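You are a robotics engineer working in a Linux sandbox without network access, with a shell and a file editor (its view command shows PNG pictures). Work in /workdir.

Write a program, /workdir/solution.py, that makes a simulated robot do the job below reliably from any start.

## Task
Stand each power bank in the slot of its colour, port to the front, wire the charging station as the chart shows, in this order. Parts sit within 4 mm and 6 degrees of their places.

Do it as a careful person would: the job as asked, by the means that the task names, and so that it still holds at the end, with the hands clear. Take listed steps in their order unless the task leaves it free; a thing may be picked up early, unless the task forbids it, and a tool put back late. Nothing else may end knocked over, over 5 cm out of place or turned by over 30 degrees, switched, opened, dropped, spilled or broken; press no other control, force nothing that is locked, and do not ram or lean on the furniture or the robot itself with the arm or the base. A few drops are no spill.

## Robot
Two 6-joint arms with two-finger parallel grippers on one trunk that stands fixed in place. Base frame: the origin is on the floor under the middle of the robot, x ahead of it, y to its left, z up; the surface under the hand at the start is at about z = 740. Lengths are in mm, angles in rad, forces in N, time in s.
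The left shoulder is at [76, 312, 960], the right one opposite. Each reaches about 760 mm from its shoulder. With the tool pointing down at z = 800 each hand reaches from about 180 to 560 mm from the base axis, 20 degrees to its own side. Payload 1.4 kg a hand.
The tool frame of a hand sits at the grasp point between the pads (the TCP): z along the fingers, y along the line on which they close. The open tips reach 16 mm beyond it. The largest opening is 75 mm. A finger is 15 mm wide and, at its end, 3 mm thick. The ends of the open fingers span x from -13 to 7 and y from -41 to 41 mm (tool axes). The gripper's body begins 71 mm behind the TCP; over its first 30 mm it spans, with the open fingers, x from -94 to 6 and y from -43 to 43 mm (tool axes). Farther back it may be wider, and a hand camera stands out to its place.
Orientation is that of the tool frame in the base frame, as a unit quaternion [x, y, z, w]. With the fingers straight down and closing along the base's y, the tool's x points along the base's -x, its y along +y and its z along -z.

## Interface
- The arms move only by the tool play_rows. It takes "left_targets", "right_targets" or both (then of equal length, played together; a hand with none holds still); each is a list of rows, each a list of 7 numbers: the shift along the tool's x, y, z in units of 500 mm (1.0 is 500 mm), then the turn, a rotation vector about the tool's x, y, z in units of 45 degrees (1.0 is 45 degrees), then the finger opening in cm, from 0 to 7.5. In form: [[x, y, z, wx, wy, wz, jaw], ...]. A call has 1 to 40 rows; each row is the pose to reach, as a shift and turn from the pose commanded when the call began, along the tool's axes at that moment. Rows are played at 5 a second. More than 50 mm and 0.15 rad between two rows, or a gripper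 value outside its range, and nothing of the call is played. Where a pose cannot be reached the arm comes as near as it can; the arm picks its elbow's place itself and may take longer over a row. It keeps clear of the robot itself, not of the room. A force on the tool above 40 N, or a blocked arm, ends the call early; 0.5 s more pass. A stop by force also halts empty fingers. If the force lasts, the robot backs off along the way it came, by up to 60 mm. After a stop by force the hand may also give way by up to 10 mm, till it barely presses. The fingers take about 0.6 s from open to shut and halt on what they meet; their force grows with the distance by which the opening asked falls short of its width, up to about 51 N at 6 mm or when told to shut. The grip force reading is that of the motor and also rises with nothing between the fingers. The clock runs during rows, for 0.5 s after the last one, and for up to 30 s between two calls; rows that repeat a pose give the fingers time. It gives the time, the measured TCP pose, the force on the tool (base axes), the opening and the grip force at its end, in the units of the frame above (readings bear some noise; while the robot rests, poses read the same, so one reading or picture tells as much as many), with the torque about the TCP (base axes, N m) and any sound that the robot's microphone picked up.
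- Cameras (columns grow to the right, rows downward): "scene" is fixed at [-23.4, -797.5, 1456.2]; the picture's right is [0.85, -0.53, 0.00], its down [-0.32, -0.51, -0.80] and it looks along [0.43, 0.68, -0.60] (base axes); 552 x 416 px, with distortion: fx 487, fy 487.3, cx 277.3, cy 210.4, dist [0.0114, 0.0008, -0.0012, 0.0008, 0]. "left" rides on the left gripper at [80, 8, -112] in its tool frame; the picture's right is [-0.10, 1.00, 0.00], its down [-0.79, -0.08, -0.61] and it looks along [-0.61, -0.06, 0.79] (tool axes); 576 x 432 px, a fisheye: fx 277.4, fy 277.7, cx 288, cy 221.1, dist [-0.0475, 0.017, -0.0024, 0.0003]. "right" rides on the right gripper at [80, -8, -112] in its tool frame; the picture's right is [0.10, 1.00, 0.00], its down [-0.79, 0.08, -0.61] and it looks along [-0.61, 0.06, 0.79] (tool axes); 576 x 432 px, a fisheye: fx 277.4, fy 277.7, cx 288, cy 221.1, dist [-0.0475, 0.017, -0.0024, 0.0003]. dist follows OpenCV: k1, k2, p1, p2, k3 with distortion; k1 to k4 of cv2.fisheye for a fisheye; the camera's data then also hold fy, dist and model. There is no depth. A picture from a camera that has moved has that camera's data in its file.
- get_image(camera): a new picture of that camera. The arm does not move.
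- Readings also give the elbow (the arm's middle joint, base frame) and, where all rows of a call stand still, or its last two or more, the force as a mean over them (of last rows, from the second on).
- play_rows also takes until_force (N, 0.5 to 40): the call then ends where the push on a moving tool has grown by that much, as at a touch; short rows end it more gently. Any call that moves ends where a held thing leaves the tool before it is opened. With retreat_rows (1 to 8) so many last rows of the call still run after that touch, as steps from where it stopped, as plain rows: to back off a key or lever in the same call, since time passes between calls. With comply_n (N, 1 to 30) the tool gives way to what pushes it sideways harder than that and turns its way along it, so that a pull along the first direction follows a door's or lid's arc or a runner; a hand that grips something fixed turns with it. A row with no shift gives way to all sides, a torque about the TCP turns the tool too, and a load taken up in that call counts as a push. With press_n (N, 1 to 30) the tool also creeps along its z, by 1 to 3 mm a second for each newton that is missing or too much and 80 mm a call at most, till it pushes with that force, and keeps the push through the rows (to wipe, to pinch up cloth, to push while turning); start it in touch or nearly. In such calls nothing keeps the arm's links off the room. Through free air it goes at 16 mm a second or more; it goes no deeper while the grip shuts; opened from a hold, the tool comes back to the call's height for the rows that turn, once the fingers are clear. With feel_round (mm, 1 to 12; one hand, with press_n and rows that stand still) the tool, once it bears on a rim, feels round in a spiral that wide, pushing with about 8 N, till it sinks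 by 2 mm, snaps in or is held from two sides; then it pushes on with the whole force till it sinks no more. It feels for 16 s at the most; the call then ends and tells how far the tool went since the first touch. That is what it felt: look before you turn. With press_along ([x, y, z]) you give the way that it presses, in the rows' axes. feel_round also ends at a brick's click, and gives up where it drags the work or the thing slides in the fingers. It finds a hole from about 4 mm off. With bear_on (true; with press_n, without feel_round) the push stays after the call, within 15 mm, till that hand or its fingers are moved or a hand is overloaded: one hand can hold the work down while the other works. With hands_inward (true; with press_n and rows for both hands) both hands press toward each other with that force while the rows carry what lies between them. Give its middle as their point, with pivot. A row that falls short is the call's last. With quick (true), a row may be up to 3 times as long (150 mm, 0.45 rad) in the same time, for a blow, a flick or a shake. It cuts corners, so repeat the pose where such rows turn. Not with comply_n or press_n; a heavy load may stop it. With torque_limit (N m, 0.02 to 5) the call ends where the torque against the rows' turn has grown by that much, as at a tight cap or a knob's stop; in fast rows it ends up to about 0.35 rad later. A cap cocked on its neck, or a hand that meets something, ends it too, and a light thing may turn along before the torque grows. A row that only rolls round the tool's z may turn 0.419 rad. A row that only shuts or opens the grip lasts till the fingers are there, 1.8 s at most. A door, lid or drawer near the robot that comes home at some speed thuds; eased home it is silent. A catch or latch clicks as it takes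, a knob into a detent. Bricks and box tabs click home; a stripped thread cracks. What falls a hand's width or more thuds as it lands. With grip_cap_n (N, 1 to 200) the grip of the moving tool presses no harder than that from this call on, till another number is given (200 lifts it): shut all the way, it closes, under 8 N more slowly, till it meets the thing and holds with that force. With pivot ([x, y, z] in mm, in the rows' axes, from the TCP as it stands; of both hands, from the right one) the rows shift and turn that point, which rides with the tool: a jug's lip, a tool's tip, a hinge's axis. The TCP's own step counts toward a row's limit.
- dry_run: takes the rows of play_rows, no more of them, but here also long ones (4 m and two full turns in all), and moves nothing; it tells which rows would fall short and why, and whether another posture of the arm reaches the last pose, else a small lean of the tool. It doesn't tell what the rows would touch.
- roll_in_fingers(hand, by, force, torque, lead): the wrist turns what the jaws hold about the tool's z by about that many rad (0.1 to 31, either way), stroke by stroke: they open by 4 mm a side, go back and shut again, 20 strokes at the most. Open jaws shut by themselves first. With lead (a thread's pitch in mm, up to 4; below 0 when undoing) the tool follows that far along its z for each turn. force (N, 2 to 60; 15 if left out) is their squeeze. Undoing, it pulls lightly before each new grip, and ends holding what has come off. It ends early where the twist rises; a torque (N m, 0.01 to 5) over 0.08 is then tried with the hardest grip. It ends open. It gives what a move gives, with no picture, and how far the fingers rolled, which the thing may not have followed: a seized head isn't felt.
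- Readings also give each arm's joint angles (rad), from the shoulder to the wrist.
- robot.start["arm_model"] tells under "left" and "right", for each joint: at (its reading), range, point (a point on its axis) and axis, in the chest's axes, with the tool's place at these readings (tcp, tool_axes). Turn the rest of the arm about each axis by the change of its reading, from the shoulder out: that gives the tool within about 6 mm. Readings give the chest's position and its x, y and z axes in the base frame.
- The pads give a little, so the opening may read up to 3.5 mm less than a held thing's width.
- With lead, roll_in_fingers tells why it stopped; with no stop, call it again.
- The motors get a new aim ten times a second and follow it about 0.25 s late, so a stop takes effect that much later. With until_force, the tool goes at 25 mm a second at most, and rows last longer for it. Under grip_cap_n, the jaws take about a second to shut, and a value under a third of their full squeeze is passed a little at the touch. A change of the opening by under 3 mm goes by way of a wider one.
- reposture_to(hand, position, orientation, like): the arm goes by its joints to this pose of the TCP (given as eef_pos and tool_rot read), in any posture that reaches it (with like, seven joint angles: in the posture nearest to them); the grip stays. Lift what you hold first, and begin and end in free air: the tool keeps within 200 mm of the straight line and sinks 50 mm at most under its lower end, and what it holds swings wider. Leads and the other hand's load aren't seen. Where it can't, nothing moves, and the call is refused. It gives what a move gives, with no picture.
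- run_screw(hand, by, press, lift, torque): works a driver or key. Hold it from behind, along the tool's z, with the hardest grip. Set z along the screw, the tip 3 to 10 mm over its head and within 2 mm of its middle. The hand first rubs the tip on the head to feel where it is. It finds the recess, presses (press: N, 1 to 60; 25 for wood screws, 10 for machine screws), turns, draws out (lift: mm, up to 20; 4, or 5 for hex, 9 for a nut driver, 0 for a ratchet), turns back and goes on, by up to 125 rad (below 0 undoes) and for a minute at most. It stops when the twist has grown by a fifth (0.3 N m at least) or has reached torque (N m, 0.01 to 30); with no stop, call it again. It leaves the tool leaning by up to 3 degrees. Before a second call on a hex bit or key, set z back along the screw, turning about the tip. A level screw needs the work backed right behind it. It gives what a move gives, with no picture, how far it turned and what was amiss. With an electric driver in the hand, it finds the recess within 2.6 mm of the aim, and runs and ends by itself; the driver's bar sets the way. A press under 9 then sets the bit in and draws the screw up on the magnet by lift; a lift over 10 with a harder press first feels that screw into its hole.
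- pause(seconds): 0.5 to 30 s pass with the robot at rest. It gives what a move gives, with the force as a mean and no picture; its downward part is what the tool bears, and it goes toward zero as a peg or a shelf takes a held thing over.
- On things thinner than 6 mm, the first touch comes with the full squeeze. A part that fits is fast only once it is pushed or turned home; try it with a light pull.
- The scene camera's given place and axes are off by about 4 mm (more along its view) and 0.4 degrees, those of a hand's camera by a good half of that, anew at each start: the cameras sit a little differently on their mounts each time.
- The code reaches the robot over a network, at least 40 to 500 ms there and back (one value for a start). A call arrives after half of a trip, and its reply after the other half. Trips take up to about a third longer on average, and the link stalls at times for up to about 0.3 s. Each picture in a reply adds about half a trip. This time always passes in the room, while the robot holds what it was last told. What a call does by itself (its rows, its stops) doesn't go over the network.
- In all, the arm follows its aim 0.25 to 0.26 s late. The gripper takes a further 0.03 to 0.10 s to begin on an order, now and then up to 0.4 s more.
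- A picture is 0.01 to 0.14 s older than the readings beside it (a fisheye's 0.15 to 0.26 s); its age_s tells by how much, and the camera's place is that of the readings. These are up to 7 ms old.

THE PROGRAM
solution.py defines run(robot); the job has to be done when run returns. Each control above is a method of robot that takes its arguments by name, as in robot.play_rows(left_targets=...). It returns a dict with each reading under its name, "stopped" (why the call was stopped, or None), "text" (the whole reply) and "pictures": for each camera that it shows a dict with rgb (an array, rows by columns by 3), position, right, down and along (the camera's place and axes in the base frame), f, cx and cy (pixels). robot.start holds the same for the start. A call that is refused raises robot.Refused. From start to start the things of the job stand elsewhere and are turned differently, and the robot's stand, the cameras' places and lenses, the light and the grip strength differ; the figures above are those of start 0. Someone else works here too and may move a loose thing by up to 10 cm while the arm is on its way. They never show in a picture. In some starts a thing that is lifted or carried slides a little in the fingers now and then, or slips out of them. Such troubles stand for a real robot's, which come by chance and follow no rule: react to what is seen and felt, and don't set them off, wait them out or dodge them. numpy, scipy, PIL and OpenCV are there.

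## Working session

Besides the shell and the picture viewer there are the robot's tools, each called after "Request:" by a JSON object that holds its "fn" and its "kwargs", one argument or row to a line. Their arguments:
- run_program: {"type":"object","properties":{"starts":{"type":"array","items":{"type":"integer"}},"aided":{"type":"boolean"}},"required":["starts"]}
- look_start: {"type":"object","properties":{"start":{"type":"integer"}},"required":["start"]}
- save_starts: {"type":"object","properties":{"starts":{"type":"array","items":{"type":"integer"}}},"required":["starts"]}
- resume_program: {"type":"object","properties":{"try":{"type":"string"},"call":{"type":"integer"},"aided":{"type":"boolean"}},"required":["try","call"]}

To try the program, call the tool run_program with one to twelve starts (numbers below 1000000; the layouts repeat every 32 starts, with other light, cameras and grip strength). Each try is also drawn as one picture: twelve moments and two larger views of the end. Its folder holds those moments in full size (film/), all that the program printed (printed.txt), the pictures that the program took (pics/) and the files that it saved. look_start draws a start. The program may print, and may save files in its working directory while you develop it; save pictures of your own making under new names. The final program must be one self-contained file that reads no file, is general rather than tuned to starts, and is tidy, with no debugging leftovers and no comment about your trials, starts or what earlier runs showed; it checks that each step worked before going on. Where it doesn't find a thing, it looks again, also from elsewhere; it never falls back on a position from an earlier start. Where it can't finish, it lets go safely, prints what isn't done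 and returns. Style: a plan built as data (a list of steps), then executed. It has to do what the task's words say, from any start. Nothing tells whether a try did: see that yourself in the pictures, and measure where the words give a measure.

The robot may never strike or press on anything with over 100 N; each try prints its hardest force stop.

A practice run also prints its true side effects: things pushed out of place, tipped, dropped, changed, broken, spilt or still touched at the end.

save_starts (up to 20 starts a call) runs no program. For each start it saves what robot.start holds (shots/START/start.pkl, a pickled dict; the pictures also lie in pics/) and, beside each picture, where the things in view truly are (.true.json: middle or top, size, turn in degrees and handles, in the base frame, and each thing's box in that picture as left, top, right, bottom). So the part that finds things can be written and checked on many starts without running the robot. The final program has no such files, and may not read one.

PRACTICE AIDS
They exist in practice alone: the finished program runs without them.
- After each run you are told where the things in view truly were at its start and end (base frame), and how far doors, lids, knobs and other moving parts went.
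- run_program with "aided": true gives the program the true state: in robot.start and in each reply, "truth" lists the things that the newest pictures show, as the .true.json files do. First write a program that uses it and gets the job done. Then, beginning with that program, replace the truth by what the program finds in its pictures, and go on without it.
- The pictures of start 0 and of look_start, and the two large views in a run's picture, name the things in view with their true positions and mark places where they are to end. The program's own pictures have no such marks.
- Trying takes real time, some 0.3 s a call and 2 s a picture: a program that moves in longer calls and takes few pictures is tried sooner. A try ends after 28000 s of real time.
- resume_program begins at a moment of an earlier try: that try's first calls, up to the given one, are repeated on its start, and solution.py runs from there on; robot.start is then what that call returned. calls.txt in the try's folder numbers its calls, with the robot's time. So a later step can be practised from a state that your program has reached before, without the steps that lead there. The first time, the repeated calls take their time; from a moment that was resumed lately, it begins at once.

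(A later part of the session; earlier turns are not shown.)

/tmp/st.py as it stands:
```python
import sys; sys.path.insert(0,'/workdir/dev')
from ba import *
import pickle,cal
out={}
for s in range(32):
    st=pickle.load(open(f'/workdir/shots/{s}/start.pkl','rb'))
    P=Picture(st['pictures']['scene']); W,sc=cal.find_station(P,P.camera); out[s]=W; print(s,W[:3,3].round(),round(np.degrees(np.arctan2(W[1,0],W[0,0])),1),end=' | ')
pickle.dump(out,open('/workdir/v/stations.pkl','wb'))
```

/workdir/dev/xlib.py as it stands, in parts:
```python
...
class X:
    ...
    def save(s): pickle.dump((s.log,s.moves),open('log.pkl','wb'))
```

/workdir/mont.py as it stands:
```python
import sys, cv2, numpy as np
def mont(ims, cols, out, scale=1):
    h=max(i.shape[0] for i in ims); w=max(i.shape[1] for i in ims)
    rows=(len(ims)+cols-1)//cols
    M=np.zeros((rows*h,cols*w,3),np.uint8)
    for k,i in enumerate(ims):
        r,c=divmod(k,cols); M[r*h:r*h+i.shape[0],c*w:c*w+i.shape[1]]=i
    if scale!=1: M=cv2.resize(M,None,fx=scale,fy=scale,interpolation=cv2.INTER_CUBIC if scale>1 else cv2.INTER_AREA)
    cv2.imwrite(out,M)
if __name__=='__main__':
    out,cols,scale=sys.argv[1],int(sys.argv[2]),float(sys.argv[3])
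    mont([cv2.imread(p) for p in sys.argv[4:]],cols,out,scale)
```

```bash
cd /workdir; python3 dev/st.py 25 | cut -c1-170; for d in runs/025*; do echo "$d $(tail -1 $d/log.txt) $(grep HEARD $d/log.txt | sed 's/.*HEARD//' | sort | uniq -c | tr '\n' ';') gaps: $(grep see_gap $d/log.txt | sed 's/.*see_gap//; s/st True//' | tr -s ' \n' ' ')"; cat $d/printed.txt | cut -c1-150; done
```

```text
025 111 red    large hub 1       T.       |  [-86. 235. 4.] h53  290 turn -54        .                11.8
025 111 green  small green bank  .        |  [-122 2. 3] h-73  282 turn 73           .                14.7
025 111 blue   large hub 3       L.....   |  [-143 231 4. ] h79  274 turn -80        ..               11.7
025 111 yellow large hub DOCK    L..      |  [-139 -318 4. ] h-94  276 turn 94       .                11.8
025 111 black  round hub IN      L.       |  [-165 -291. 4] h-89  264 turn 90        .                9.9
025 140 red    large hub 1       .        |  [-109 173 4] h56  299 turn -57          .                11.7
025 140 green  small green bank  .        |  [-64 -48 4] h-47  280 turn 48           .                14.8
025 140 blue   large hub 3       L.       |  [-140 231 4] h75  276 turn -75          .                11.7
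025 140 yellow large hub DOCK    .        |  [-84 78 4] h41  230 turn -41            .                11.7
025 140 black  round hub IN      RL.      |  [-133 -311 5] h-81  275 turn 81         .                9.9
025 171 red    large hub 1       .        |  [-98 272 4] h64  279 turn -65           .                11.7
025 171 green  large hub 2       TL..     |  [-176 236. 4] h90  256 turn -90         .                11.7
025 171 blue   large hub 3       L.       |  [-166 223 4] h89  266 turn -89          .                11.7
025 171 yellow large hub DOCK    L.       |  [-156 -310 4] h-101  261 turn 101       .                11.7
025 171 black  round hub IN      L..      |  [-157 -293 5] h-87  263 turn 88         .                9.6
025 206 red    large hub 1       .        |  [-102. 261 4] h64  298 turn -64         ..               11.9
025 206 green  small green bank  R.       |  [-122 23. 4] h-70  277 turn 71          .                14.8
025 206 blue   large hub 3       L.       |  [-161 226 4] h88  268 turn -88          ..               11.9
025 206 yellow large hub DOCK    TRL.     |  [-142 -319 4] h-95  272 turn 95         .                11.9
025 206 black  round hub IN      RL.      |  [-161 -350 5] h-102  267 turn 103       .                9.9
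025 241 red    large hub 1       .        |  [-74 219 3] h45  281 turn -45           .                11.8
025 241 green  small green bank  R.       |  [-163 47 3] h-82  254 turn 82           .                14.7
025 241 blue   large hub 3       L.       |  [-169 219 3] h89  262 turn -90          .                11.8
025 241 yellow large hub DOCK    L.       |  [-168 -309 3] h-103  261 turn 103       .                11.8
025 241 black  round hub IN      L.       |  [-153 -298 4] h-87  268 turn 87         .                9.8
025 274 red    large hub 1       .        |  [-56 235 4] h42  279 turn -42           .                11.8
025 274 green  small green bank  R.       |  [-127 60 4] h-53  255 turn 54           .                14.9
025 274 blue   large hub 3       KTKRL.   |  [-155 220 4] h83  270 turn -84          .                11.8
025 274 yellow large hub DOCK    L..      |  [-123 -325 4] h-92  284 turn 92         ..               11.8
025 274 black  round hub IN      KRL.     |  [-160 -352 5] h-102  281 turn 102       .                9.9
025 308 red    large hub 1       ..       |  [-101 268 4] h64  278 turn -64          .                11.8
025 308 green  small green bank  R.       |  [-119 -94 4] h-87  282 turn 88          ..               14.7
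025 308 blue   large hub 3       L.       |  [-125 252 5. ] h76  283 turn -76        .                11.8
025 308 yellow large hub DOCK    L.       |  [-139 -305 4] h-100  269 turn 100       .                11.8
025 308 black  round hub IN      KL.      |  [-156. -302 6] h-88  266 turn 89        .                9.9
025 341 red    large hub 1       ..       |  [-122. 177 4] h59  299 turn -60         .                11.8
025 341 green  small green bank  RL.      |  [-187 -10 4] h-96  254 turn 97          .                14.7
025 341 blue   large hub 3       KRL.     |  [-133 249 4] h72  277 turn -73          .                11.8
025 341 yellow large hub DOCK    L.       |  [-159 -307 4] h-104  266 turn 105       .                11.8
025 341 black  round hub IN      L..      |  [-159 -295 5] h-87  273 turn 88         .                9.7
025 374 red    large hub 1       ...      |  [-72 162 4] h35  289 turn -36           .                11.9
025 374 green  small green bank  .        |  [-127. 7. 4] h-74  275 turn 75          ..               14.8
025 374 blue   large hub 3       L.       |  [-134 232 4] h70  280 turn -70          .                11.7
025 374 yellow large hub DOCK    L.       |  [-163 -310 4] h-102  267 turn 102       .                11.9
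025 374 black  round hub IN      L.       |  [-161 -290 6] h-88  265 turn 89         .                9.7
025 408 red    large hub 1       .        |  [-116 228 2] h65  290 turn -65          ..               11.8
025 408 green  small green bank  R.       |  [-160 8 3. ] h-87  252 turn 88          .                14.8
025 408 blue   large hub 3       L.       |  [-153 229 3] h86  268 turn -86          ..               11.8
025 408 yellow small dock        NNK..    |  [ -59 -323 3. ] h-43  277 turn 43       .                14.8
025 408 black  round hub IN      L..      |  [-142 -293 4] h-82  272 turn 82         ..               9.8
025 441 red    large hub 1       ...      |  [-102 229 4] h59  292 turn -59          .                11.9
025 441 green  small green bank  R..      |  [-113. 37 4] h-64  277 turn 64          .....            14.7
025 441 blue   large hub 3       L....    |  [-157 236 4] h95  269 turn -96          ..               11.9
025 441 yellow large hub DOCK    L..      |  [-159 -312 4] h-97  269 turn 98         .                11.5
025 441 black  round hub IN      RRL..    |  [-144 -354 5] h-92  269 turn 93         .                9.8
025 474 red    large hub 1       .        |  [-74 244 4] h45  266 turn -45           .                11.9
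025 474 green  small green bank  RT.      |  [-118 -10 4] h-83  252 turn 84          .                14.8
025 474 blue   large hub 3       L...     |  [-153 230. 4] h86  267 turn -86         .                11.9
025 474 yellow large hub DOCK    L.       |  [-130 -331 5] h-88  279 turn 89         .                11.9
025 474 black  round hub IN      L..      |  [-155 -292 6] h-87  263 turn 87         .                9.7
runs/025_start111  300   772 cpu 26      10  snap; gaps:  red bank -0.6 green bank 0.6 blue bank None blue bank 0.4 hub 1 -0.5 hub 2 -0.5 hub 3 -0.3 hub DOCK -0.7 hub IN 0.1 dock -0.6 supply -0.1 
Trouble: stopped in row 1 (left hand): the force on the tool passed its limit at 40 N (the readings are from after the stop); the commanded pose is no
runs/025_start140  288   681 cpu 30      10  snap; gaps:  red bank -0.6 green bank 0.8 blue bank None blue bank 0.5 hub 1 -0.6 hub 2 -0.6 hub 3 -0.3 hub DOCK -0.5 hub IN -0.2 dock -0.3 supply 0.2 
runs/025_start171  361   853 cpu 27      10  snap; gaps:  red bank -0.8 green bank -0.5 blue bank 0.6 hub 1 -0.3 hub 2 -0.6 hub 3 -0.5 hub DOCK -0.4 hub IN -0.4 dock -0.4 supply -0.3 
Trouble: the red bank doesn't go into its slot.
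Trouble: stopped in row 1 (right hand): the force on the tool passed its limit at 40 N (the readings are from after the stop); the commanded pose is n
runs/025_start206  331   781 cpu 28      10  snap; gaps:  red bank -0.3 green bank -0.1 blue bank 1.2 hub 1 -0.2 hub 2 -0.5 hub 3 -0.5 hub DOCK -0.4 hub IN -0.3 dock -0.5 supply -0.5 
Trouble: the yellow small plug has slid in the fingers.
runs/025_start241  278   628 cpu 28      10  snap; gaps:  red bank -0.6 green bank -0.5 blue bank -0.5 hub 1 -0.2 hub 2 -0.7 hub 3 -0.5 hub DOCK -0.6 hub IN -0.5 dock -0.3 supply -0.0 
runs/025_start274  363   871 cpu 40      10  snap; gaps:  red bank None red bank None red bank -0.3 green bank 2.0 green bank 1.1 blue bank 0.8 hub 1 -0.4 hub 2 -0.6 hub 3 -0.4 hub DOCK -1.0 hub IN 0.2 dock -0.5 supply -0.7 
Trouble: stopped in row 9 (left hand): the held thing left the tool; the commanded pose is now the measured one.
Trouble: out of the left arm's reach.
runs/025_start308  300   692 cpu 31      10  snap; gaps:  red bank -0.8 green bank -0.6 blue bank -0.3 hub 1 -0.2 hub 2 -0.1 hub 3 -0.2 hub DOCK -0.2 hub IN -0.5 dock -0.7 supply -0.4 
runs/025_start341  319   830 cpu 31      10  snap; gaps:  red bank -0.3 green bank -0.7 blue bank -0.3 hub 1 -0.1 hub 2 -0.5 hub 3 -0.5 hub DOCK -0.5 hub IN -0.3 dock -0.4 supply -0.2 
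runs/025_start374  339   829 cpu 27      10  snap; gaps:  red bank -0.3 green bank 0.1 blue bank 0.5 hub 1 -0.6 hub 2 -0.7 hub 3 -0.3 hub DOCK -0.3 hub IN -0.2 dock -0.3 supply -0.4 
Trouble: the red bank doesn't go into its slot.
runs/025_start408  369   857 cpu 35      10  snap; gaps:  red bank 1.1 green bank 1.2 blue bank None blue bank 1.0 hub 1 -0.5 hub 2 -0.5 hub 3 -0.5 hub DOCK -0.4 hub IN -0.5 dock -0.4 supply -1.1 
Trouble: stopped in row 20 (left hand): the held thing left the tool; the commanded pose is now the measured one.
runs/025_start441  341   824 cpu 27      10  snap; gaps:  red bank 0.7 green bank 1.0 blue bank 0.8 hub 1 -0.6 hub 2 -0.4 hub 3 -0.4 hub DOCK -0.3 hub IN -0.6 dock -0.9 supply -0.7 
runs/025_start474  318   743 cpu 27      10  snap; gaps:  red bank -0.5 green bank 0.1 blue bank None blue bank 0.2 hub 1 -0.6 hub 2 -0.6 hub 3 -0.9 hub DOCK -0.4 hub IN -0.6 dock -0.8 supply -0.6 
Trouble: stopped in row 1 (right hand): the force on the tool passed its limit at 40 N (the readings are from after the stop); the commanded pose is n
```

```bash
cd /workdir && for s in 171 374; do awk '/=== stand red/{p=1} /=== stand green/{p=0} p' runs/025_start$s/log.txt | cut -c1-190; echo; done
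```

```text
  38    87 === stand red bank
  40    92 look [  3. 407.] left st True
  40    92 found red bank [  3.4 405.7  28.1] h18.1 p0.0 r0.0 237 turn -18 | true power [461.0, 466.0, 768.0] h-162 tilt0 z[740.0, 796.0]
  42    97 look [  3. 406.] left st True
  42    97 look_for_port True [  2.7 406.4  28.2] h-161.6 p0.0 r-0.0 | true power [461.0, 466.0, 768.0] h-162 tilt0 z[740.0, 796.0]
  44   101 see_again True [  3.8 407.1  28. ] h-161.5 p-0.0 r-0.0 fit 0.90/72 st True | true power [461.0, 466.0, 768.0] h-162 tilt0 z[740.0, 796.0]
  44   101 close_on left red bank [457.  466.1 775.7] yaw19 lean-15 roll0 open 46 cost 0.0
  45   105   stroke miss [-0.9  1.  -0.9] F [0.3, 1.2, 1.9]
  46   106   shut 21.6
  47   108 holding 21.6 hold [-1.3  0.  -6.6] h-180.0 p-15.0 r-0.0
  47   108 rest red bank [-60.  250.   28.1] h-75.0 p-0.0 r-0.0 [393.8 308.4 774.7] yaw105 lean-15 roll0
  49   113 see_held True fit 0.84/41 change [ 1.6 -0.1  0.8 -0.1  1.   0.1] open 21.6 st True
  50   115 release red bank [-63.  250.   28.9] h-75.4 p0.5 r-0.5
  55   124 look [-63. 250.] left st True
  55   124 found red bank [-62.8 249.5  28.1] h-75.9 p0.0 r-0.0 235 turn 76 | true power [397.0, 309.0, 768.0] h-76 tilt0 z[740.0, 796.0]
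  57   130 see_again True [-62.1 249.   28.2] h-76.3 p0.0 r-0.0 fit 0.93/74 st True | true power [397.0, 309.0, 768.0] h-76 tilt0 z[740.0, 796.0]
  57   130 close_on left red bank [391.8 307.8 775.9] yaw-76 lean-15 roll-0 open 46 cost 0.0
  58   134   stroke miss [-1.3  0.2 -1.7] F [-0.4, 1.1, 1.9]
  59   135   shut 21.6
  60   136 holding 22.5 hold [-0.5  0.  -5.1] h-0.0 p14.8 r-0.0
  62   141 see_held True fit 0.55/26 change [ 0.5  0.  -0.  -0.   0.6 -0. ] open 21.6 st True
  65   147   stroke miss [ 5.   5.5 10.3] F [-1.1, 0.8, 11.4]
  67   150 see_held True fit 0.60/29 change [-0.3 -0.1  0.1 -0.   2.1  0.1] open 21.6 st True
  70   156   stroke miss [-0.5  3.  10.4] F [-0.7, 1.2, 15.6]
  72   158 see_held True fit 0.58/28 change [-0.9  0.1 -0.3 -0.1 -0.2  0. ] open 21.6 st True
  75   165   stroke miss [-1.1  0.2 -3.4] F [1.2, 1.0, 7.9]
  77   168 see_held True fit 0.59/29 change [-0.2  0.  -0.3 -0.1 -0.9 -0. ] open 21.6 st True
  80   174   stroke miss [ 6.7  1.3 10.1] F [-0.8, -0.2, 11.0]
  82   176 see_held True fit 0.58/29 change [-0.2  0.1  1.7  0.2  3.2  0.1] open 21.6 st True
  85   183   stroke miss [ 0.3  1.4 -0.3] F [-0.9, 1.0, 7.6]
  87   185 see_held True fit 0.90/53 change [ -1.3   0.  -15.3  -0.1   4.7   0.1] open 21.6 st True
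  90   192   stroke miss [ 0.9 -1.4 -0.8] F [-0.1, 0.6, 7.6]
  90   192 TROUBLE in stand : the red bank doesn't go into its slot
  90   192 recover
  91   193   shut 21.6
  92   196 rest red bank [-82. 206.  28.] h-0.0 p0.0 r-0.0 [371.6 264.1 787.2] yaw-0 lean-24 roll0
  94   200 see_held True fit 0.84/49 change [-0.6  0.2  0.   0.2  1.  -0.1] open 21.6 st True
  95   202 release red bank [-79.1 206.   28.5] h0.1 p-0.4 r-0.1
  98   207 === stand red bank
 100   210 look [-79. 206.] left st True
 100   210 found red bank [-78.6 205.3  27.8] h-0.6 p0.0 r0.0 234 turn 1 | true power [381.0, 265.0, 768.0] h0 tilt0 z[740.0, 796.0]
 102   213 see_again True [-78.4 205.2  27.7] h-0.8 p0.0 r0.0 fit 0.91/73 st True | true power [381.0, 265.0, 768.0] h0 tilt0 z[740.0, 796.0]
 102   213 close_on left red bank [375.5 263.4 775.8] yaw-1 lean-15 roll0 open 46 cost 0.0
 103   217   stroke miss [-0.3 -0.5 -1.1] F [0.6, -1.5, 2.8]
 104   218   shut 21.6
 105   220 holding 21.6 hold [-1.3  0.  -6.6] h-0.0 p14.8 r-0.0
 107   223 see_held True fit 0.84/41 change [-0.1 -0.1  0.1 -0.  -0.7  0.4] open 21.6 st True
 110   230   stroke miss [ -0.6  -0.1 -10.4] F [-0.5, 0.9, 0.8]
 112   234 release red bank [ 50.2 248.3  37.6] h-0.2 p-4.7 r0.0
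 117   242 see_port red bank True [ 0.74  0.58 -1.63] st True | true power [509.0, 309.0, 774.0] h0 tilt0 z[746.0, 802.0]

  36    85 === stand red bank
  38    90 look [ 37. 377.] left st True
  38    90 found red bank [ 36.5 377.   27.9] h-0.4 p0.0 r0.0 237 turn 0 | true power [495.0, 287.0, 768.0] h0 tilt0 z[740.0, 796.0]
  40    95 look [ 37. 377.] left st True
  40    95 look_for_port True [ 35.5 377.   27.9] h-0.6 p0.0 r-0.0 | true power [495.0, 287.0, 768.0] h0 tilt0 z[740.0, 796.0]
  42    99 see_again True [ 37.6 377.   26.9] h-0.4 p0.0 r-0.0 fit 0.92/74 st True | true power [495.0, 287.0, 768.0] h0 tilt0 z[740.0, 796.0]
  42    99 close_on left red bank [488.3 301.2 774.8] yaw1 lean-15 roll-0 open 46 cost 0.0
  43   103   stroke miss [-0.5 -0.7 -0.2] F [0.4, -0.7, 2.1]
  44   104   shut 21.6
  45   106 holding 21.6 hold [-1.3  0.  -7.4] h-0.0 p14.9 r-0.0
  47   109 see_held True fit 0.60/29 change [ 0.7  0.1  2.3 -0.1 -9.2 -0.1] open 21.4 st True
  50   116   stroke miss [ 0.9  2.3 11.7] F [3.0, -0.9, 13.9]
  52   119 see_held True fit 0.61/29 change [ 0.2 -0.1  0.4 -0.1  0.1  0.1] open 21.4 st True
  55   126   stroke miss [ 1.2  4.4 11.9] F [3.0, -0.1, 13.5]
  57   128 see_held True fit 0.63/30 change [ 0.1 -0.2  0.1  0.1  0.3  0.1] open 21.4 st True
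  60   135   stroke miss [ 1.   3.3 11.7] F [4.0, 0.4, 15.3]
  62   138 see_held True fit 0.64/30 change [ 0.  -0.   0.2 -0.   0.6  0. ] open 21.4 st True
  65   145   stroke miss [ 2.7  2.9 11.8] F [3.8, 0.0, 14.1]
  67   148 see_held True fit 0.64/30 change [-0.  -0.   0.1  0.   0.4 -0. ] open 21.4 st True
  70   154   stroke miss [ 2.2  4.3 12.1] F [3.5, 0.1, 14.4]
  72   157 see_held True fit 0.61/29 change [ 0.  -0.1  0.1  0.1  0.3  0. ] open 21.4 st True
  75   164   stroke miss [ 5.   0.9 12.1] F [3.0, -0.7, 13.5]
  75   164 TROUBLE in stand : the red bank doesn't go into its slot
  75   164 recover
  76   166   shut 21.4
  77   168 rest red bank [  6. 316.  28.] h-0.0 p0.0 r-0.0 [455.9 239.2 772.7] yaw1 lean-7 roll-0
  79   171 see_held True fit 0.62/29 change [ 0.1 -0.   0.   0.1  0.4 -0. ] open 21.4 st True
  80   174 release red bank [ 12.8 312.3  47.3] h-0.5 p-1.7 r-0.8
  83   179 === stand red bank
  85   181 look [ 13. 312.] left st True
  87   185 look [ 12. 313.] left st True
  87   185 found red bank [ 11.3 311.5  27.6] h-0.8 p0.0 r0.0 233 turn 1 | true power [471.0, 222.0, 768.0] h-1 tilt0 z[740.0, 796.0]
  89   189 see_again True [ 15.  311.9  25.3] h-0.5 p0.0 r0.0 fit 0.91/73 st True | true power [471.0, 222.0, 768.0] h-1 tilt0 z[740.0, 796.0]
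  89   189 close_on left red bank [466.3 235.  773.5] yaw1 lean-15 roll0 open 46 cost 0.0
  90   192   stroke miss [-0.5  0.7  0. ] F [0.3, -1.2, 2.3]
  91   194   shut 21.6
  92   195 holding 21.6 hold [-1.6  0.  -7.4] h-0.0 p15.0 r0.0
  94   198 see_held True fit 0.80/38 change [-1.7 -0.2  1.1  0.  -1.5  0.4] open 21.6 st True
  97   205   stroke miss [ -1.7  -1.4 -10.6] F [0.1, 1.1, -0.3]
  99   209 release red bank [ 50.9 247.8  35. ] h-0.2 p-4.8 r-0.3
 104   218 see_port red bank True [ 0.67  0.49 -1.77] st True | true power [509.0, 159.0, 774.0] h0 tilt0 z[746.0, 802.0]
```

```bash
cd /workdir && for s in 171 111 474; do grep -B9 -A8 "STOPPED" runs/025_start$s/log.txt | cut -c1-190; echo; done; grep -B12 -A8 "has slid" runs/025_start206/log.txt | cut -c1-190
```

```text
 184   392   AFTER True [ 5.62 -0.18  2.05]
 184   392 release red small plug [-12.7 248.3  36.1] h0.2 p-0.5 r-0.3
 187   397 === connect green small plug green bank
 190   405 look [-144. -256.] right st True
 190   405 found green small plug [-146.2 -258.7    4.1] h62.1 p-0.0 r-0.0 226 turn -62 | true small [314.0, -200.0, 744.0] h62 tilt90 z[740.0, 749.0]
 190   405 found green large plug [-110.6 -277.5    4.1] h62.2 p-0.0 r-0.0 242 turn -62 | true large [350.0, -218.0, 744.0] h62 tilt90 z[740.0, 749.0]
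 192   411 see_again True [-146.3 -257.9    4.2] h61.6 p-0.0 r-0.0 fit 0.97/46 st True | true small [314.0, -200.0, 744.0] h62 tilt90 z[740.0, 749.0]
 192   411 close_on right green small plug [ 306.3 -200.9  743.3] yaw61 lean-33 roll-0 open 27 cost 0.0
 193   415   stroke miss [-2.6 -1.9  2.3] F [-4.1, -6.1, 17.1]
 194   416 STOPPED stopped in row 1 (right hand): the force on the tool passed its limit at 40 N (the readings are from after the stop); the commanded pose is now the measured one
 196   418 TROUBLE in grip : stopped in row 1 (right hand): the force on the tool passed its limit at 40 N (the readings are from after the stop); the commanded pose is now the measured one
 196   418 recover
 196   418 === connect green small plug green bank
 198   421 look [-146. -258.] right st True
 198   421 found green small plug [-143.6 -259.6    4.1] h61.3 p-0.0 r-0.0 224 turn -61 | true small [316.0, -201.0, 744.0] h62 tilt90 z[740.0, 749.0]
 198   421 found green large plug [ -97.9 -283.1    4.1] h53.7 p-0.0 r-0.0 237 turn -54 | true large [362.0, -223.0, 744.0] h54 tilt90 z[740.0, 749.0]
 200   425 see_again True [ -97.9 -282.4    4.1] h53.3 p-0.0 r-0.0 fit 0.99/57 st True | true large [362.0, -223.0, 744.0] h54 tilt90 z[740.0, 749.0]
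 200   425 close_on right green large plug [ 354.8 -225.4  743.3] yaw53 lean-33 roll-0 open 30 cost 0.0
--
 330   778 found black round plug [-157.7 -293.9    5.3] h-87.6 p-0.0 r0.0 263 turn 88 | no truth
 332   784 see_again True [-158.  -295.4    5.2] h-87.6 p-0.0 r0.0 fit 0.99/46 st True | true round [302.0, -235.0, 745.0] h-87 tilt90 z[740.0, 751.0]
 332   784 close_on right black round plug [ 296.3 -235.7  743.1] yaw-73 lean-33 roll0 open 29 cost 1.5
 333   788   stroke miss [-1.2 -0.4  2.2] F [-2.3, 2.0, 9.8]
 334   789   shut 9.6
 335   791 holding 9.6 hold [ 0.2  0.  -0. ] h0.0 p33.3 r0.0
 337   796 see_held True fit 0.98/16 change [ 2.9  0.   0.7 -0.  -0.4  0. ] open 9.6 st True
 340   803   stroke miss [ 2.3 -1.  -0.9] F [-4.3, -0.1, 3.7]
 340   803   TOUCH round supply [ 2.3 -1.  -1.1] -0.2
 342   809 STOPPED stopped in row 10 (right hand): the arm was blocked; the commanded pose is now the measured one
 342   809 HEARD snap
 344   811   AFTER True [ 8.45 -1.39  0.32]
 344   811 release black round plug [ -13.5 -263.2   31.8] h-0.5 p-1.3 r0.1
 350   824 look [-26. 213.] left st True
 350   824 see_gap red bank -0.8 st True
 350   824 see_gap green bank -0.5 st True
 352   827 look [-26. 117.] left st True
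 352   827 see_gap blue bank 0.6 st True

  73   175 release green bank [ 52.9 199.9  36.5] h-0.1 p-5.2 r-0.1
  78   184 see_port green bank True [ 0.8   0.71 -1.56] st True | true power [509.0, 161.0, 774.0] h0 tilt0 z[746.0, 802.0]
  78   184 === connect red large plug hub 1
  80   189 look [-150.  251.] left st True
  80   189 found red small plug [-111.   259.9    4. ] h-77.8 p-0.0 r-0.0 245 turn 78 | true small [349.0, 220.0, 744.0] h-78 tilt90 z[740.0, 749.0]
  80   189 found red large plug [-150.2  251.6    4. ] h-78.5 p0.0 r0.0 232 turn 78 | true large [310.0, 211.0, 744.0] h-78 tilt90 z[740.0, 749.0]
  82   193 see_again True [-149.7  250.7    4. ] h-78.3 p-0.0 r0.0 fit 0.99/60 st True | true large [310.0, 211.0, 744.0] h-78 tilt90 z[740.0, 749.0]
  82   193 close_on left red large plug [294.  214.9 743.3] yaw-77 lean-33 roll0 open 30 cost 0.0
  83   197   stroke miss [-3.2  1.9  2. ] F [-2.3, 4.8, 13.8]
  84   198 STOPPED stopped in row 1 (left hand): the force on the tool passed its limit at 40 N (the readings are from after the stop); the commanded pose is now the measured one
  86   200 TROUBLE in grip : stopped in row 1 (left hand): the force on the tool passed its limit at 40 N (the readings are from after the stop); the commanded pose is now the measured one
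  86   200 recover
  86   200 === connect red large plug hub 1
  88   207 look [-150.  250.] left st True
  88   207 found red small plug [-101.7  261.5    3.9] h-74.5 p0.0 r0.0 259 turn 74 | true small [357.0, 222.0, 744.0] h-75 tilt90 z[740.0, 749.0]
  88   207 found red large plug [-151.   251.4    3.9] h-76.0 p0.0 r0.0 233 turn 76 | true large [309.0, 211.0, 744.0] h-77 tilt90 z[740.0, 749.0]
  90   214 see_again True [-150.9  250.7    3.8] h-76.9 p-0.0 r0.0 fit 0.99/58 st True | true large [309.0, 211.0, 744.0] h-77 tilt90 z[740.0, 749.0]
  90   214 close_on left red large plug [292.8 215.3 743.2] yaw-76 lean-33 roll0 open 30 cost 0.0
--
 203   516 close_on right yellow large plug [ 476.8 -408.4  741.8] yaw74 lean-33 roll0 open 34 cost 1.5
 204   520   stroke miss [-0.1 -2.9  3.8] F [-2.7, -1.4, 7.2]
 205   521   shut 14.9
 206   524 holding 14.7 hold [ 0.9  0.  -3.8] h-0.0 p32.9 r-0.0
 206   524 lay -1
 208   538 lose yellow small plug [-130. -283.]
 210   542 see_held True fit 0.95/15 change [ 3.   0.   0.8 -0.  -1.6  0. ] open 14.7 st True
 213   550   stroke miss [ 3.2 -0.8 -0.9] F [-4.3, -1.9, 0.7]
 213   550   TOUCH large hub DOCK [ 3.2 -0.9 -0.9] 0.3
 216   560 STOPPED stopped in row 10 (right hand): the arm was blocked; the commanded pose is now the measured one
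 218   562   AFTER False [ 2.11 -0.56  2.94]
 219   565   stroke miss [ 1.9 -1.1 -0.9] F [-5.2, -2.2, 1.6]
 219   565   TOUCH large hub DOCK [ 1.9 -0.8 -1.7] -1.7
 220   569 HEARD snap
 220   569   AFTER True [10.35 -0.04 -1.3 ]
 220   569 release yellow large plug [-10.6 -37.9  30.3] h-0.5 p-1.2 r0.3
 223   574 === connect yellow small plug dock
 225   578 look [-130. -283.] right st True
 225   578 found yellow small plug [-139.5 -318.7    4. ] h-94.0 p-0.0 r-0.0 276 turn 94 | true small [320.0, -358.0, 744.0] h-93 tilt90 z[740.0, 749.0]
 227   584 see_again True [-139.8 -322.3    4.2] h-92.8 p0.0 r-0.0 fit 0.96/44 st True | true small [320.0, -358.0, 744.0] h-93 tilt90 z[740.0, 749.0]
 227   584 close_on right yellow small plug [ 313.6 -358.2  743.4] yaw-92 lean-33 roll-0 open 27 cost 0.0
 228   588   stroke miss [0.1 1.  2.2] F [0.0, 3.7, 10.1]
 229   589   shut 11.8
 230   591 holding 11.7 hold [ 0.9  0.  -1.7] h-0.0 p32.9 r0.0
 232   598 see_held True fit 1.00/16 change [ 1.2  0.   0.3 -0.  -0.8  0. ] open 11.8 st True
 235   606   stroke miss [ 1.4  0.5 -1.8] F [-4.4, -0.5, 1.4]
 235   606   TOUCH small dock [ 1.4  0.5 -1.9] -1.2
 237   612 STOPPED stopped in row 10 (right hand): the arm was blocked; the commanded pose is now the measured one
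 237   612 HEARD snap
 239   614   AFTER True [ 7.47 -0.39 -1.1 ]
 239   614 release yellow small plug [ -11.5 -165.3   30.5] h-0.2 p-1.3 r-0.2
 242   619 === connect black round plug hub IN
 244   625 look [ 201. -338.] right st False
 244   625 found black round plug [ 194.6 -340.3    5. ] h64.8 p0.0 r0.0 230 turn -65 | no truth
 244   625 found black round plug [ 230.5 -355.9    5. ] h64.3 p0.0 r0.0 256 turn -64 | true round [694.0, -394.0, 745.0] h67 tilt90 z[740.0, 751.0]
 246   629 see_again True [ 197.5 -338.4    5.1] h66.2 p0.0 r0.0 fit 0.96/43 st True | no truth
--
 265   686 found black round plug [-165.6 -291.     4.9] h-89.7 p-0.0 r-0.0 264 turn 90 | no truth
 267   692 see_again True [-165.1 -294.4    5.2] h-90.0 p-0.0 r-0.0 fit 1.00/43 st True | true round [294.0, -331.0, 745.0] h-90 tilt90 z[740.0, 751.0]
 267   692 close_on right black round plug [ 287.9 -331.   743.6] yaw-89 lean-33 roll-0 open 25 cost 0.0
 268   696   stroke miss [-0.3  1.   2.1] F [-0.9, 3.4, 11.6]
 269   697   shut 9.9
 270   699 holding 9.8 hold [ 1.2  0.  -0.9] h-0.0 p33.1 r0.0
 272   704 see_held True fit 0.94/15 change [ 1.   0.   0.4 -0.  -1.9  0. ] open 9.8 st True
 275   712   stroke miss [ 1.7  0.6 -2.1] F [-4.4, 0.1, 1.2]
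 275   712   TOUCH round supply [ 1.7  0.6 -2.3] -1.6
 277   718 STOPPED stopped in row 9 (right hand): the arm was blocked; the commanded pose is now the measured one
 277   718 HEARD snap
 279   720   AFTER True [10.86  0.21 -0.56]
 279   720 release black round plug [ -11.1 -261.8   30.7] h0.1 p-1.9 r0.0
 285   734 look [-26. 213.] left st True
 285   734 see_gap red bank -0.6 st True
 285   734 see_gap green bank 0.6 st True
 287   738 look [-26. 117.] left st True
 287   738 see_gap blue bank None st True

 126   261 rest green small plug [-126.    74.     4.5] h135.0 p0.0 r-0.0 [339.3  38.6 747.9] yaw-44 lean-34 roll0
 126   261 lose green large plug [ -87. -168.]
 128   272 release green small plug [-128.2   75.8   17. ] h135.3 p0.2 r-0.4
 133   287 look [-133.   72.] right st True
 133   287 found green small plug [-134.4   76.8    4.4] h95.6 p-0.0 r-0.0 228 turn -96 | true small [326.0, 36.0, 744.0] h96 tilt90 z[740.0, 749.0]
 135   292 look [ -96. -172.] right st True
 137   297 see_again True [-134.1   77.7    4.1] h95.9 p-0.0 r-0.0 fit 0.98/51 st True | true small [326.0, 36.0, 744.0] h96 tilt90 z[740.0, 749.0]
 137   297 close_on right green small plug [332.9  47.4 745.8] yaw68 lean-44 roll-6 open 38 cost 5.1
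 138   301   stroke miss [-1.6 -1.5  1.1] F [-3.1, -6.3, 7.5]
 139   302 STOPPED stopped in row 1 (right hand): the force on the tool passed its limit at 40 N (the readings are from after the stop); the commanded pose is now the measured one
 141   304 TROUBLE in grip : stopped in row 1 (right hand): the force on the tool passed its limit at 40 N (the readings are from after the stop); the commanded pose is now the measured one
 141   304 recover
 141   304 === connect green small plug green bank
 143   308 look [-134.   78.] right st True
 143   308 found green small plug [-127.3   86.9    4.9] h80.7 p-0.0 r-0.0 230 turn -81 | true small [332.0, 45.0, 744.0] h82 tilt90 z[740.0, 749.0]
 143   308 found green large plug [ -28.  -187.2    4.9] h-58.9 p-0.0 r0.0 401 turn 59 | true large [429.0, -223.0, 745.0] h-59 tilt91 z[740.0, 750.0]
 146   320 see_again True [-127.5   87.3    4.9] h82.3 p0.0 r0.0 fit 0.99/55 st True | true small [332.0, 45.0, 744.0] h82 tilt90 z[740.0, 749.0]
 146   320 close_on left green small plug [338.9  56.5 743.3] yaw54 lean-33 roll-0 open 38 cost 3.0
--
 235   544 found yellow small plug [-130.3 -331.8    5.1] h-88.8 p-0.0 r0.0 279 turn 89 | true small [329.0, -371.0, 744.0] h-89 tilt90 z[740.0, 749.0]
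 237   550 see_again True [-126.6 -335.1    3.7] h-88.7 p-0.0 r0.0 fit 0.96/44 st False | true small [329.0, -371.0, 744.0] h-89 tilt90 z[740.0, 749.0]
 237   550 close_on right yellow small plug [ 354.4 -364.   741.9] yaw-87 lean-33 roll0 open 27 cost 0.0
 238   553   stroke miss [-2.4  1.8  3.2] F [-1.7, 3.0, 10.7]
 239   554   shut 11.9
 240   556 holding 11.9 hold [ 1.2  0.  -2.9] h0.0 p33.1 r0.0
 242   562 see_held True fit 0.74/12 change [ 1.8  0.   0.5 -0.  -0.2  0. ] open 11.9 st True
 245   569   stroke miss [ 2.8 -0.5 -1.6] F [-4.4, -1.2, 0.9]
 245   569   TOUCH small dock [ 2.8 -0.5 -1.8] -0.7
 247   575 STOPPED stopped in row 10 (right hand): the arm was blocked; the commanded pose is now the measured one
 247   575 HEARD snap
 249   577   AFTER True [ 7.04 -0.75 -0.97]
 249   577 release yellow small plug [ -12.  -165.7   30.7] h-0.0 p-1.0 r0.2
 252   581 === connect black round plug hub IN
 254   585 look [-120.   60.] right st True
 256   589 look [150.  -0.] right st True
 258   593 look [ 200. -334.] right st False
 258   593 found black round plug [ 194.2 -333.3    6.1] h63.3 p0.0 r-0.0 227 turn -63 | no truth
--
 283   663 found black round plug [-155.5 -292.8    6.1] h-87.1 p-0.0 r0.0 263 turn 87 | no truth
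 285   669 see_again True [-154.3 -293.7    5.9] h-86.4 p-0.0 r0.0 fit 0.99/42 st True | no truth
 285   669 close_on right black round plug [ 325.8 -323.7  743. ] yaw-84 lean-33 roll0 open 25 cost 0.0
 286   672   stroke miss [-1.3  1.3  1.9] F [-0.8, 3.7, 10.1]
 287   674   shut 9.7
 288   676 holding 9.7 hold [ 1.7  0.  -0.7] h0.0 p33.1 r0.0
 290   680 see_held True fit 0.97/16 change [ 1.3  0.   0.3 -0.   0.9  0. ] open 9.7 st True
 293   688   stroke miss [ 1.6  0.7 -1.2] F [-3.9, -0.7, 2.0]
 293   688   TOUCH round supply [ 1.6  0.7 -1.4] -0.8
 295   693 STOPPED stopped in row 9 (right hand): the arm was blocked; the commanded pose is now the measured one
 295   693 HEARD snap
 297   695   AFTER True [ 8.87  0.2  -0.5 ]
 297   695 release black round plug [ -13.1 -261.8   30.9] h-0.0 p-1.5 r0.2
 303   708 look [-26. 213.] left st True
 303   708 see_gap red bank -0.5 st True
 303   708 see_gap green bank 0.1 st True
 305   712 look [-26. 117.] left st True
 305   712 see_gap blue bank None st True

 209   475 release blue small plug [-12.1 152.5  33.1] h-0.3 p-0.5 r-0.0
 212   479 === connect yellow large plug hub DOCK
 214   486 look [ -27. -258.] right st True
 214   486 found yellow large plug [ -27.4 -257.5    4.5] h113.7 p0.0 r-0.0 238 turn -114 | true large [432.0, -248.0, 744.0] h114 tilt90 z[740.0, 749.0]
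 214   486 found yellow small plug [ -63.8 -274.1    4.5] h113.8 p0.0 r-0.0 224 turn -114 | true small [396.0, -265.0, 744.0] h114 tilt90 z[740.0, 749.0]
 216   492 see_again True [ -65.5 -271.4    3. ] h113.7 p0.0 r-0.0 fit 0.95/43 st False | true small [396.0, -265.0, 744.0] h114 tilt90 z[740.0, 749.0]
 216   492 close_on right yellow small plug [ 396.6 -253.8  741.8] yaw100 lean-33 roll-0 open 31 cost 1.5
 217   496   stroke miss [-0.2 -2.8  3.4] F [-0.3, -2.2, 9.0]
 218   497   shut 11.9
 219   499 holding 11.9 hold [ 1.4  0.  -3.3] h0.0 p33.1 r-0.0
 219   499 lose yellow large plug [ -27. -257.]
 221   504 see_held True fit 0.99/16 change [  0.2   0.    1.1  -0.  -17.    0. ] open 11.9 st True
 221   504 TROUBLE in push_in : the yellow small plug has slid in the fingers
 221   504 recover
 222   506   shut 11.9
 222   506 rest yellow small plug [-104.  -124.     4.5] h0.0 p-0.0 r-0.0 [ 352.4 -106.2  746.3] yaw1 lean-16 roll0
 222   506 lose yellow large plug [ -27. -257.]
 224   510 release yellow small plug [-105.  -125.     4.8] h-0.2 p0.2 r-0.4
 227   515 === connect yellow large plug hub DOCK
 229   518 look [ -27. -257.] right st True
 229   518 found yellow large plug [ -51.5 -243.9    4.4] h-9.4 p-0.0 r0.0 282 turn 9 | true large [408.0, -234.0, 744.0] h-9 tilt90 z[740.0, 749.0]
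```

```bash
cd /workdir && cat dev/pv.py dev/replay.py; python3 dev/pv.py 25_171 3 1 - 62 72 87 && cp v/a.png v/b.png && python3 dev/pv.py 25_374 3 1 - 47 79 94 && python3 -c "
from PIL import Image
a=Image.open('/workdir/v/b.png');b=Image.open('/workdir/v/a.png');c=Image.new('RGB',(a.width,a.height+b.height));c.paste(a,(0,0));c.paste(b,(0,a.height));c.save('/workdir/v/a.png')"
```

```text
# pv.py RUNDIR-prefix out cols zoom x0 y0 x1 y1 n n n...   (n = picture index in rec.pkl by call number)
import sys,glob,pickle,cv2,numpy as np
sys.path.insert(0,'/workdir')
from mont import mont
def rdir(a):
    a=str(a).split('_'); return glob.glob(f'/workdir/runs/{int(a[0]):03d}_start'+(a[1] if len(a)>1 else '*'))[0]
def recs(a):
    f=open(rdir(a)+'/rec.pkl','rb'); out=[]
    while True:
        try: out.append(pickle.load(f))
        except Exception: return out
def dec(r):
    if isinstance(r,dict) and r.get('pictures'):
        r=dict(r); r['pictures']={c:{**p,'rgb':cv2.imdecode(p['rgb'],1)} for c,p in r['pictures'].items()}
    return r
if __name__=='__main__':
    R=recs(sys.argv[1]); cols=int(sys.argv[2]); k=float(sys.argv[3]); x0,y0,x1,y1=map(int,sys.argv[4].split(',')) if ',' in sys.argv[4] else (0,0,576,432); ims=[]
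    idx=[]
    for a in sys.argv[5:]:
        if '-' in a: lo,hi=map(int,a.split('-')); idx+=[i for i in range(lo,min(hi+1,len(R))) if R[i][0]=='get_image']
        else: idx.append(int(a))
    for i in idx:
        for c,p in dec(R[i][2])['pictures'].items():
            im=p['rgb'][...,::-1]; im=im[y0:y1,x0:x1]; im=cv2.resize(im if c=='scene' else im[::-1,::-1],None,fx=k,fy=k,interpolation=cv2.INTER_CUBIC if k>=1 else cv2.INTER_AREA)
            cv2.putText(im,f'{i} {c[0]}',(2,15),0,.5,(0,255,255)); ims.append(im)
    mont(ims,cols,'/workdir/v/a.png')
# replays a recorded run through a program file:  from replay import *; g=prog(path); r=Replay('9'); g['_run'](r)
from pv import *
class Done(BaseException): pass
class Replay:
    class Refused(Exception): pass
    def __init__(s,a,stop=None,check=True): s.R=recs(a); s.start=dec(s.R[0][2]); s.n=0; s.stop=stop; s.check=check
    def __getattr__(s,name):
        def call(**k):
            s.n+=1
            if s.n>=len(s.R) or (s.stop and s.n>s.stop): raise Done
            n,k0,r=s.R[s.n]
            if n!=name: print('DIVERGED at',s.n,n,name); raise Done
            if isinstance(r,str): raise s.Refused(r)
            return dec(r)
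        return call
def prog(path):
    import types
    m=types.ModuleType('sol'); sys.modules['sol']=m; exec(compile(open(path).read(),path,'exec'),m.__dict__); return m
```

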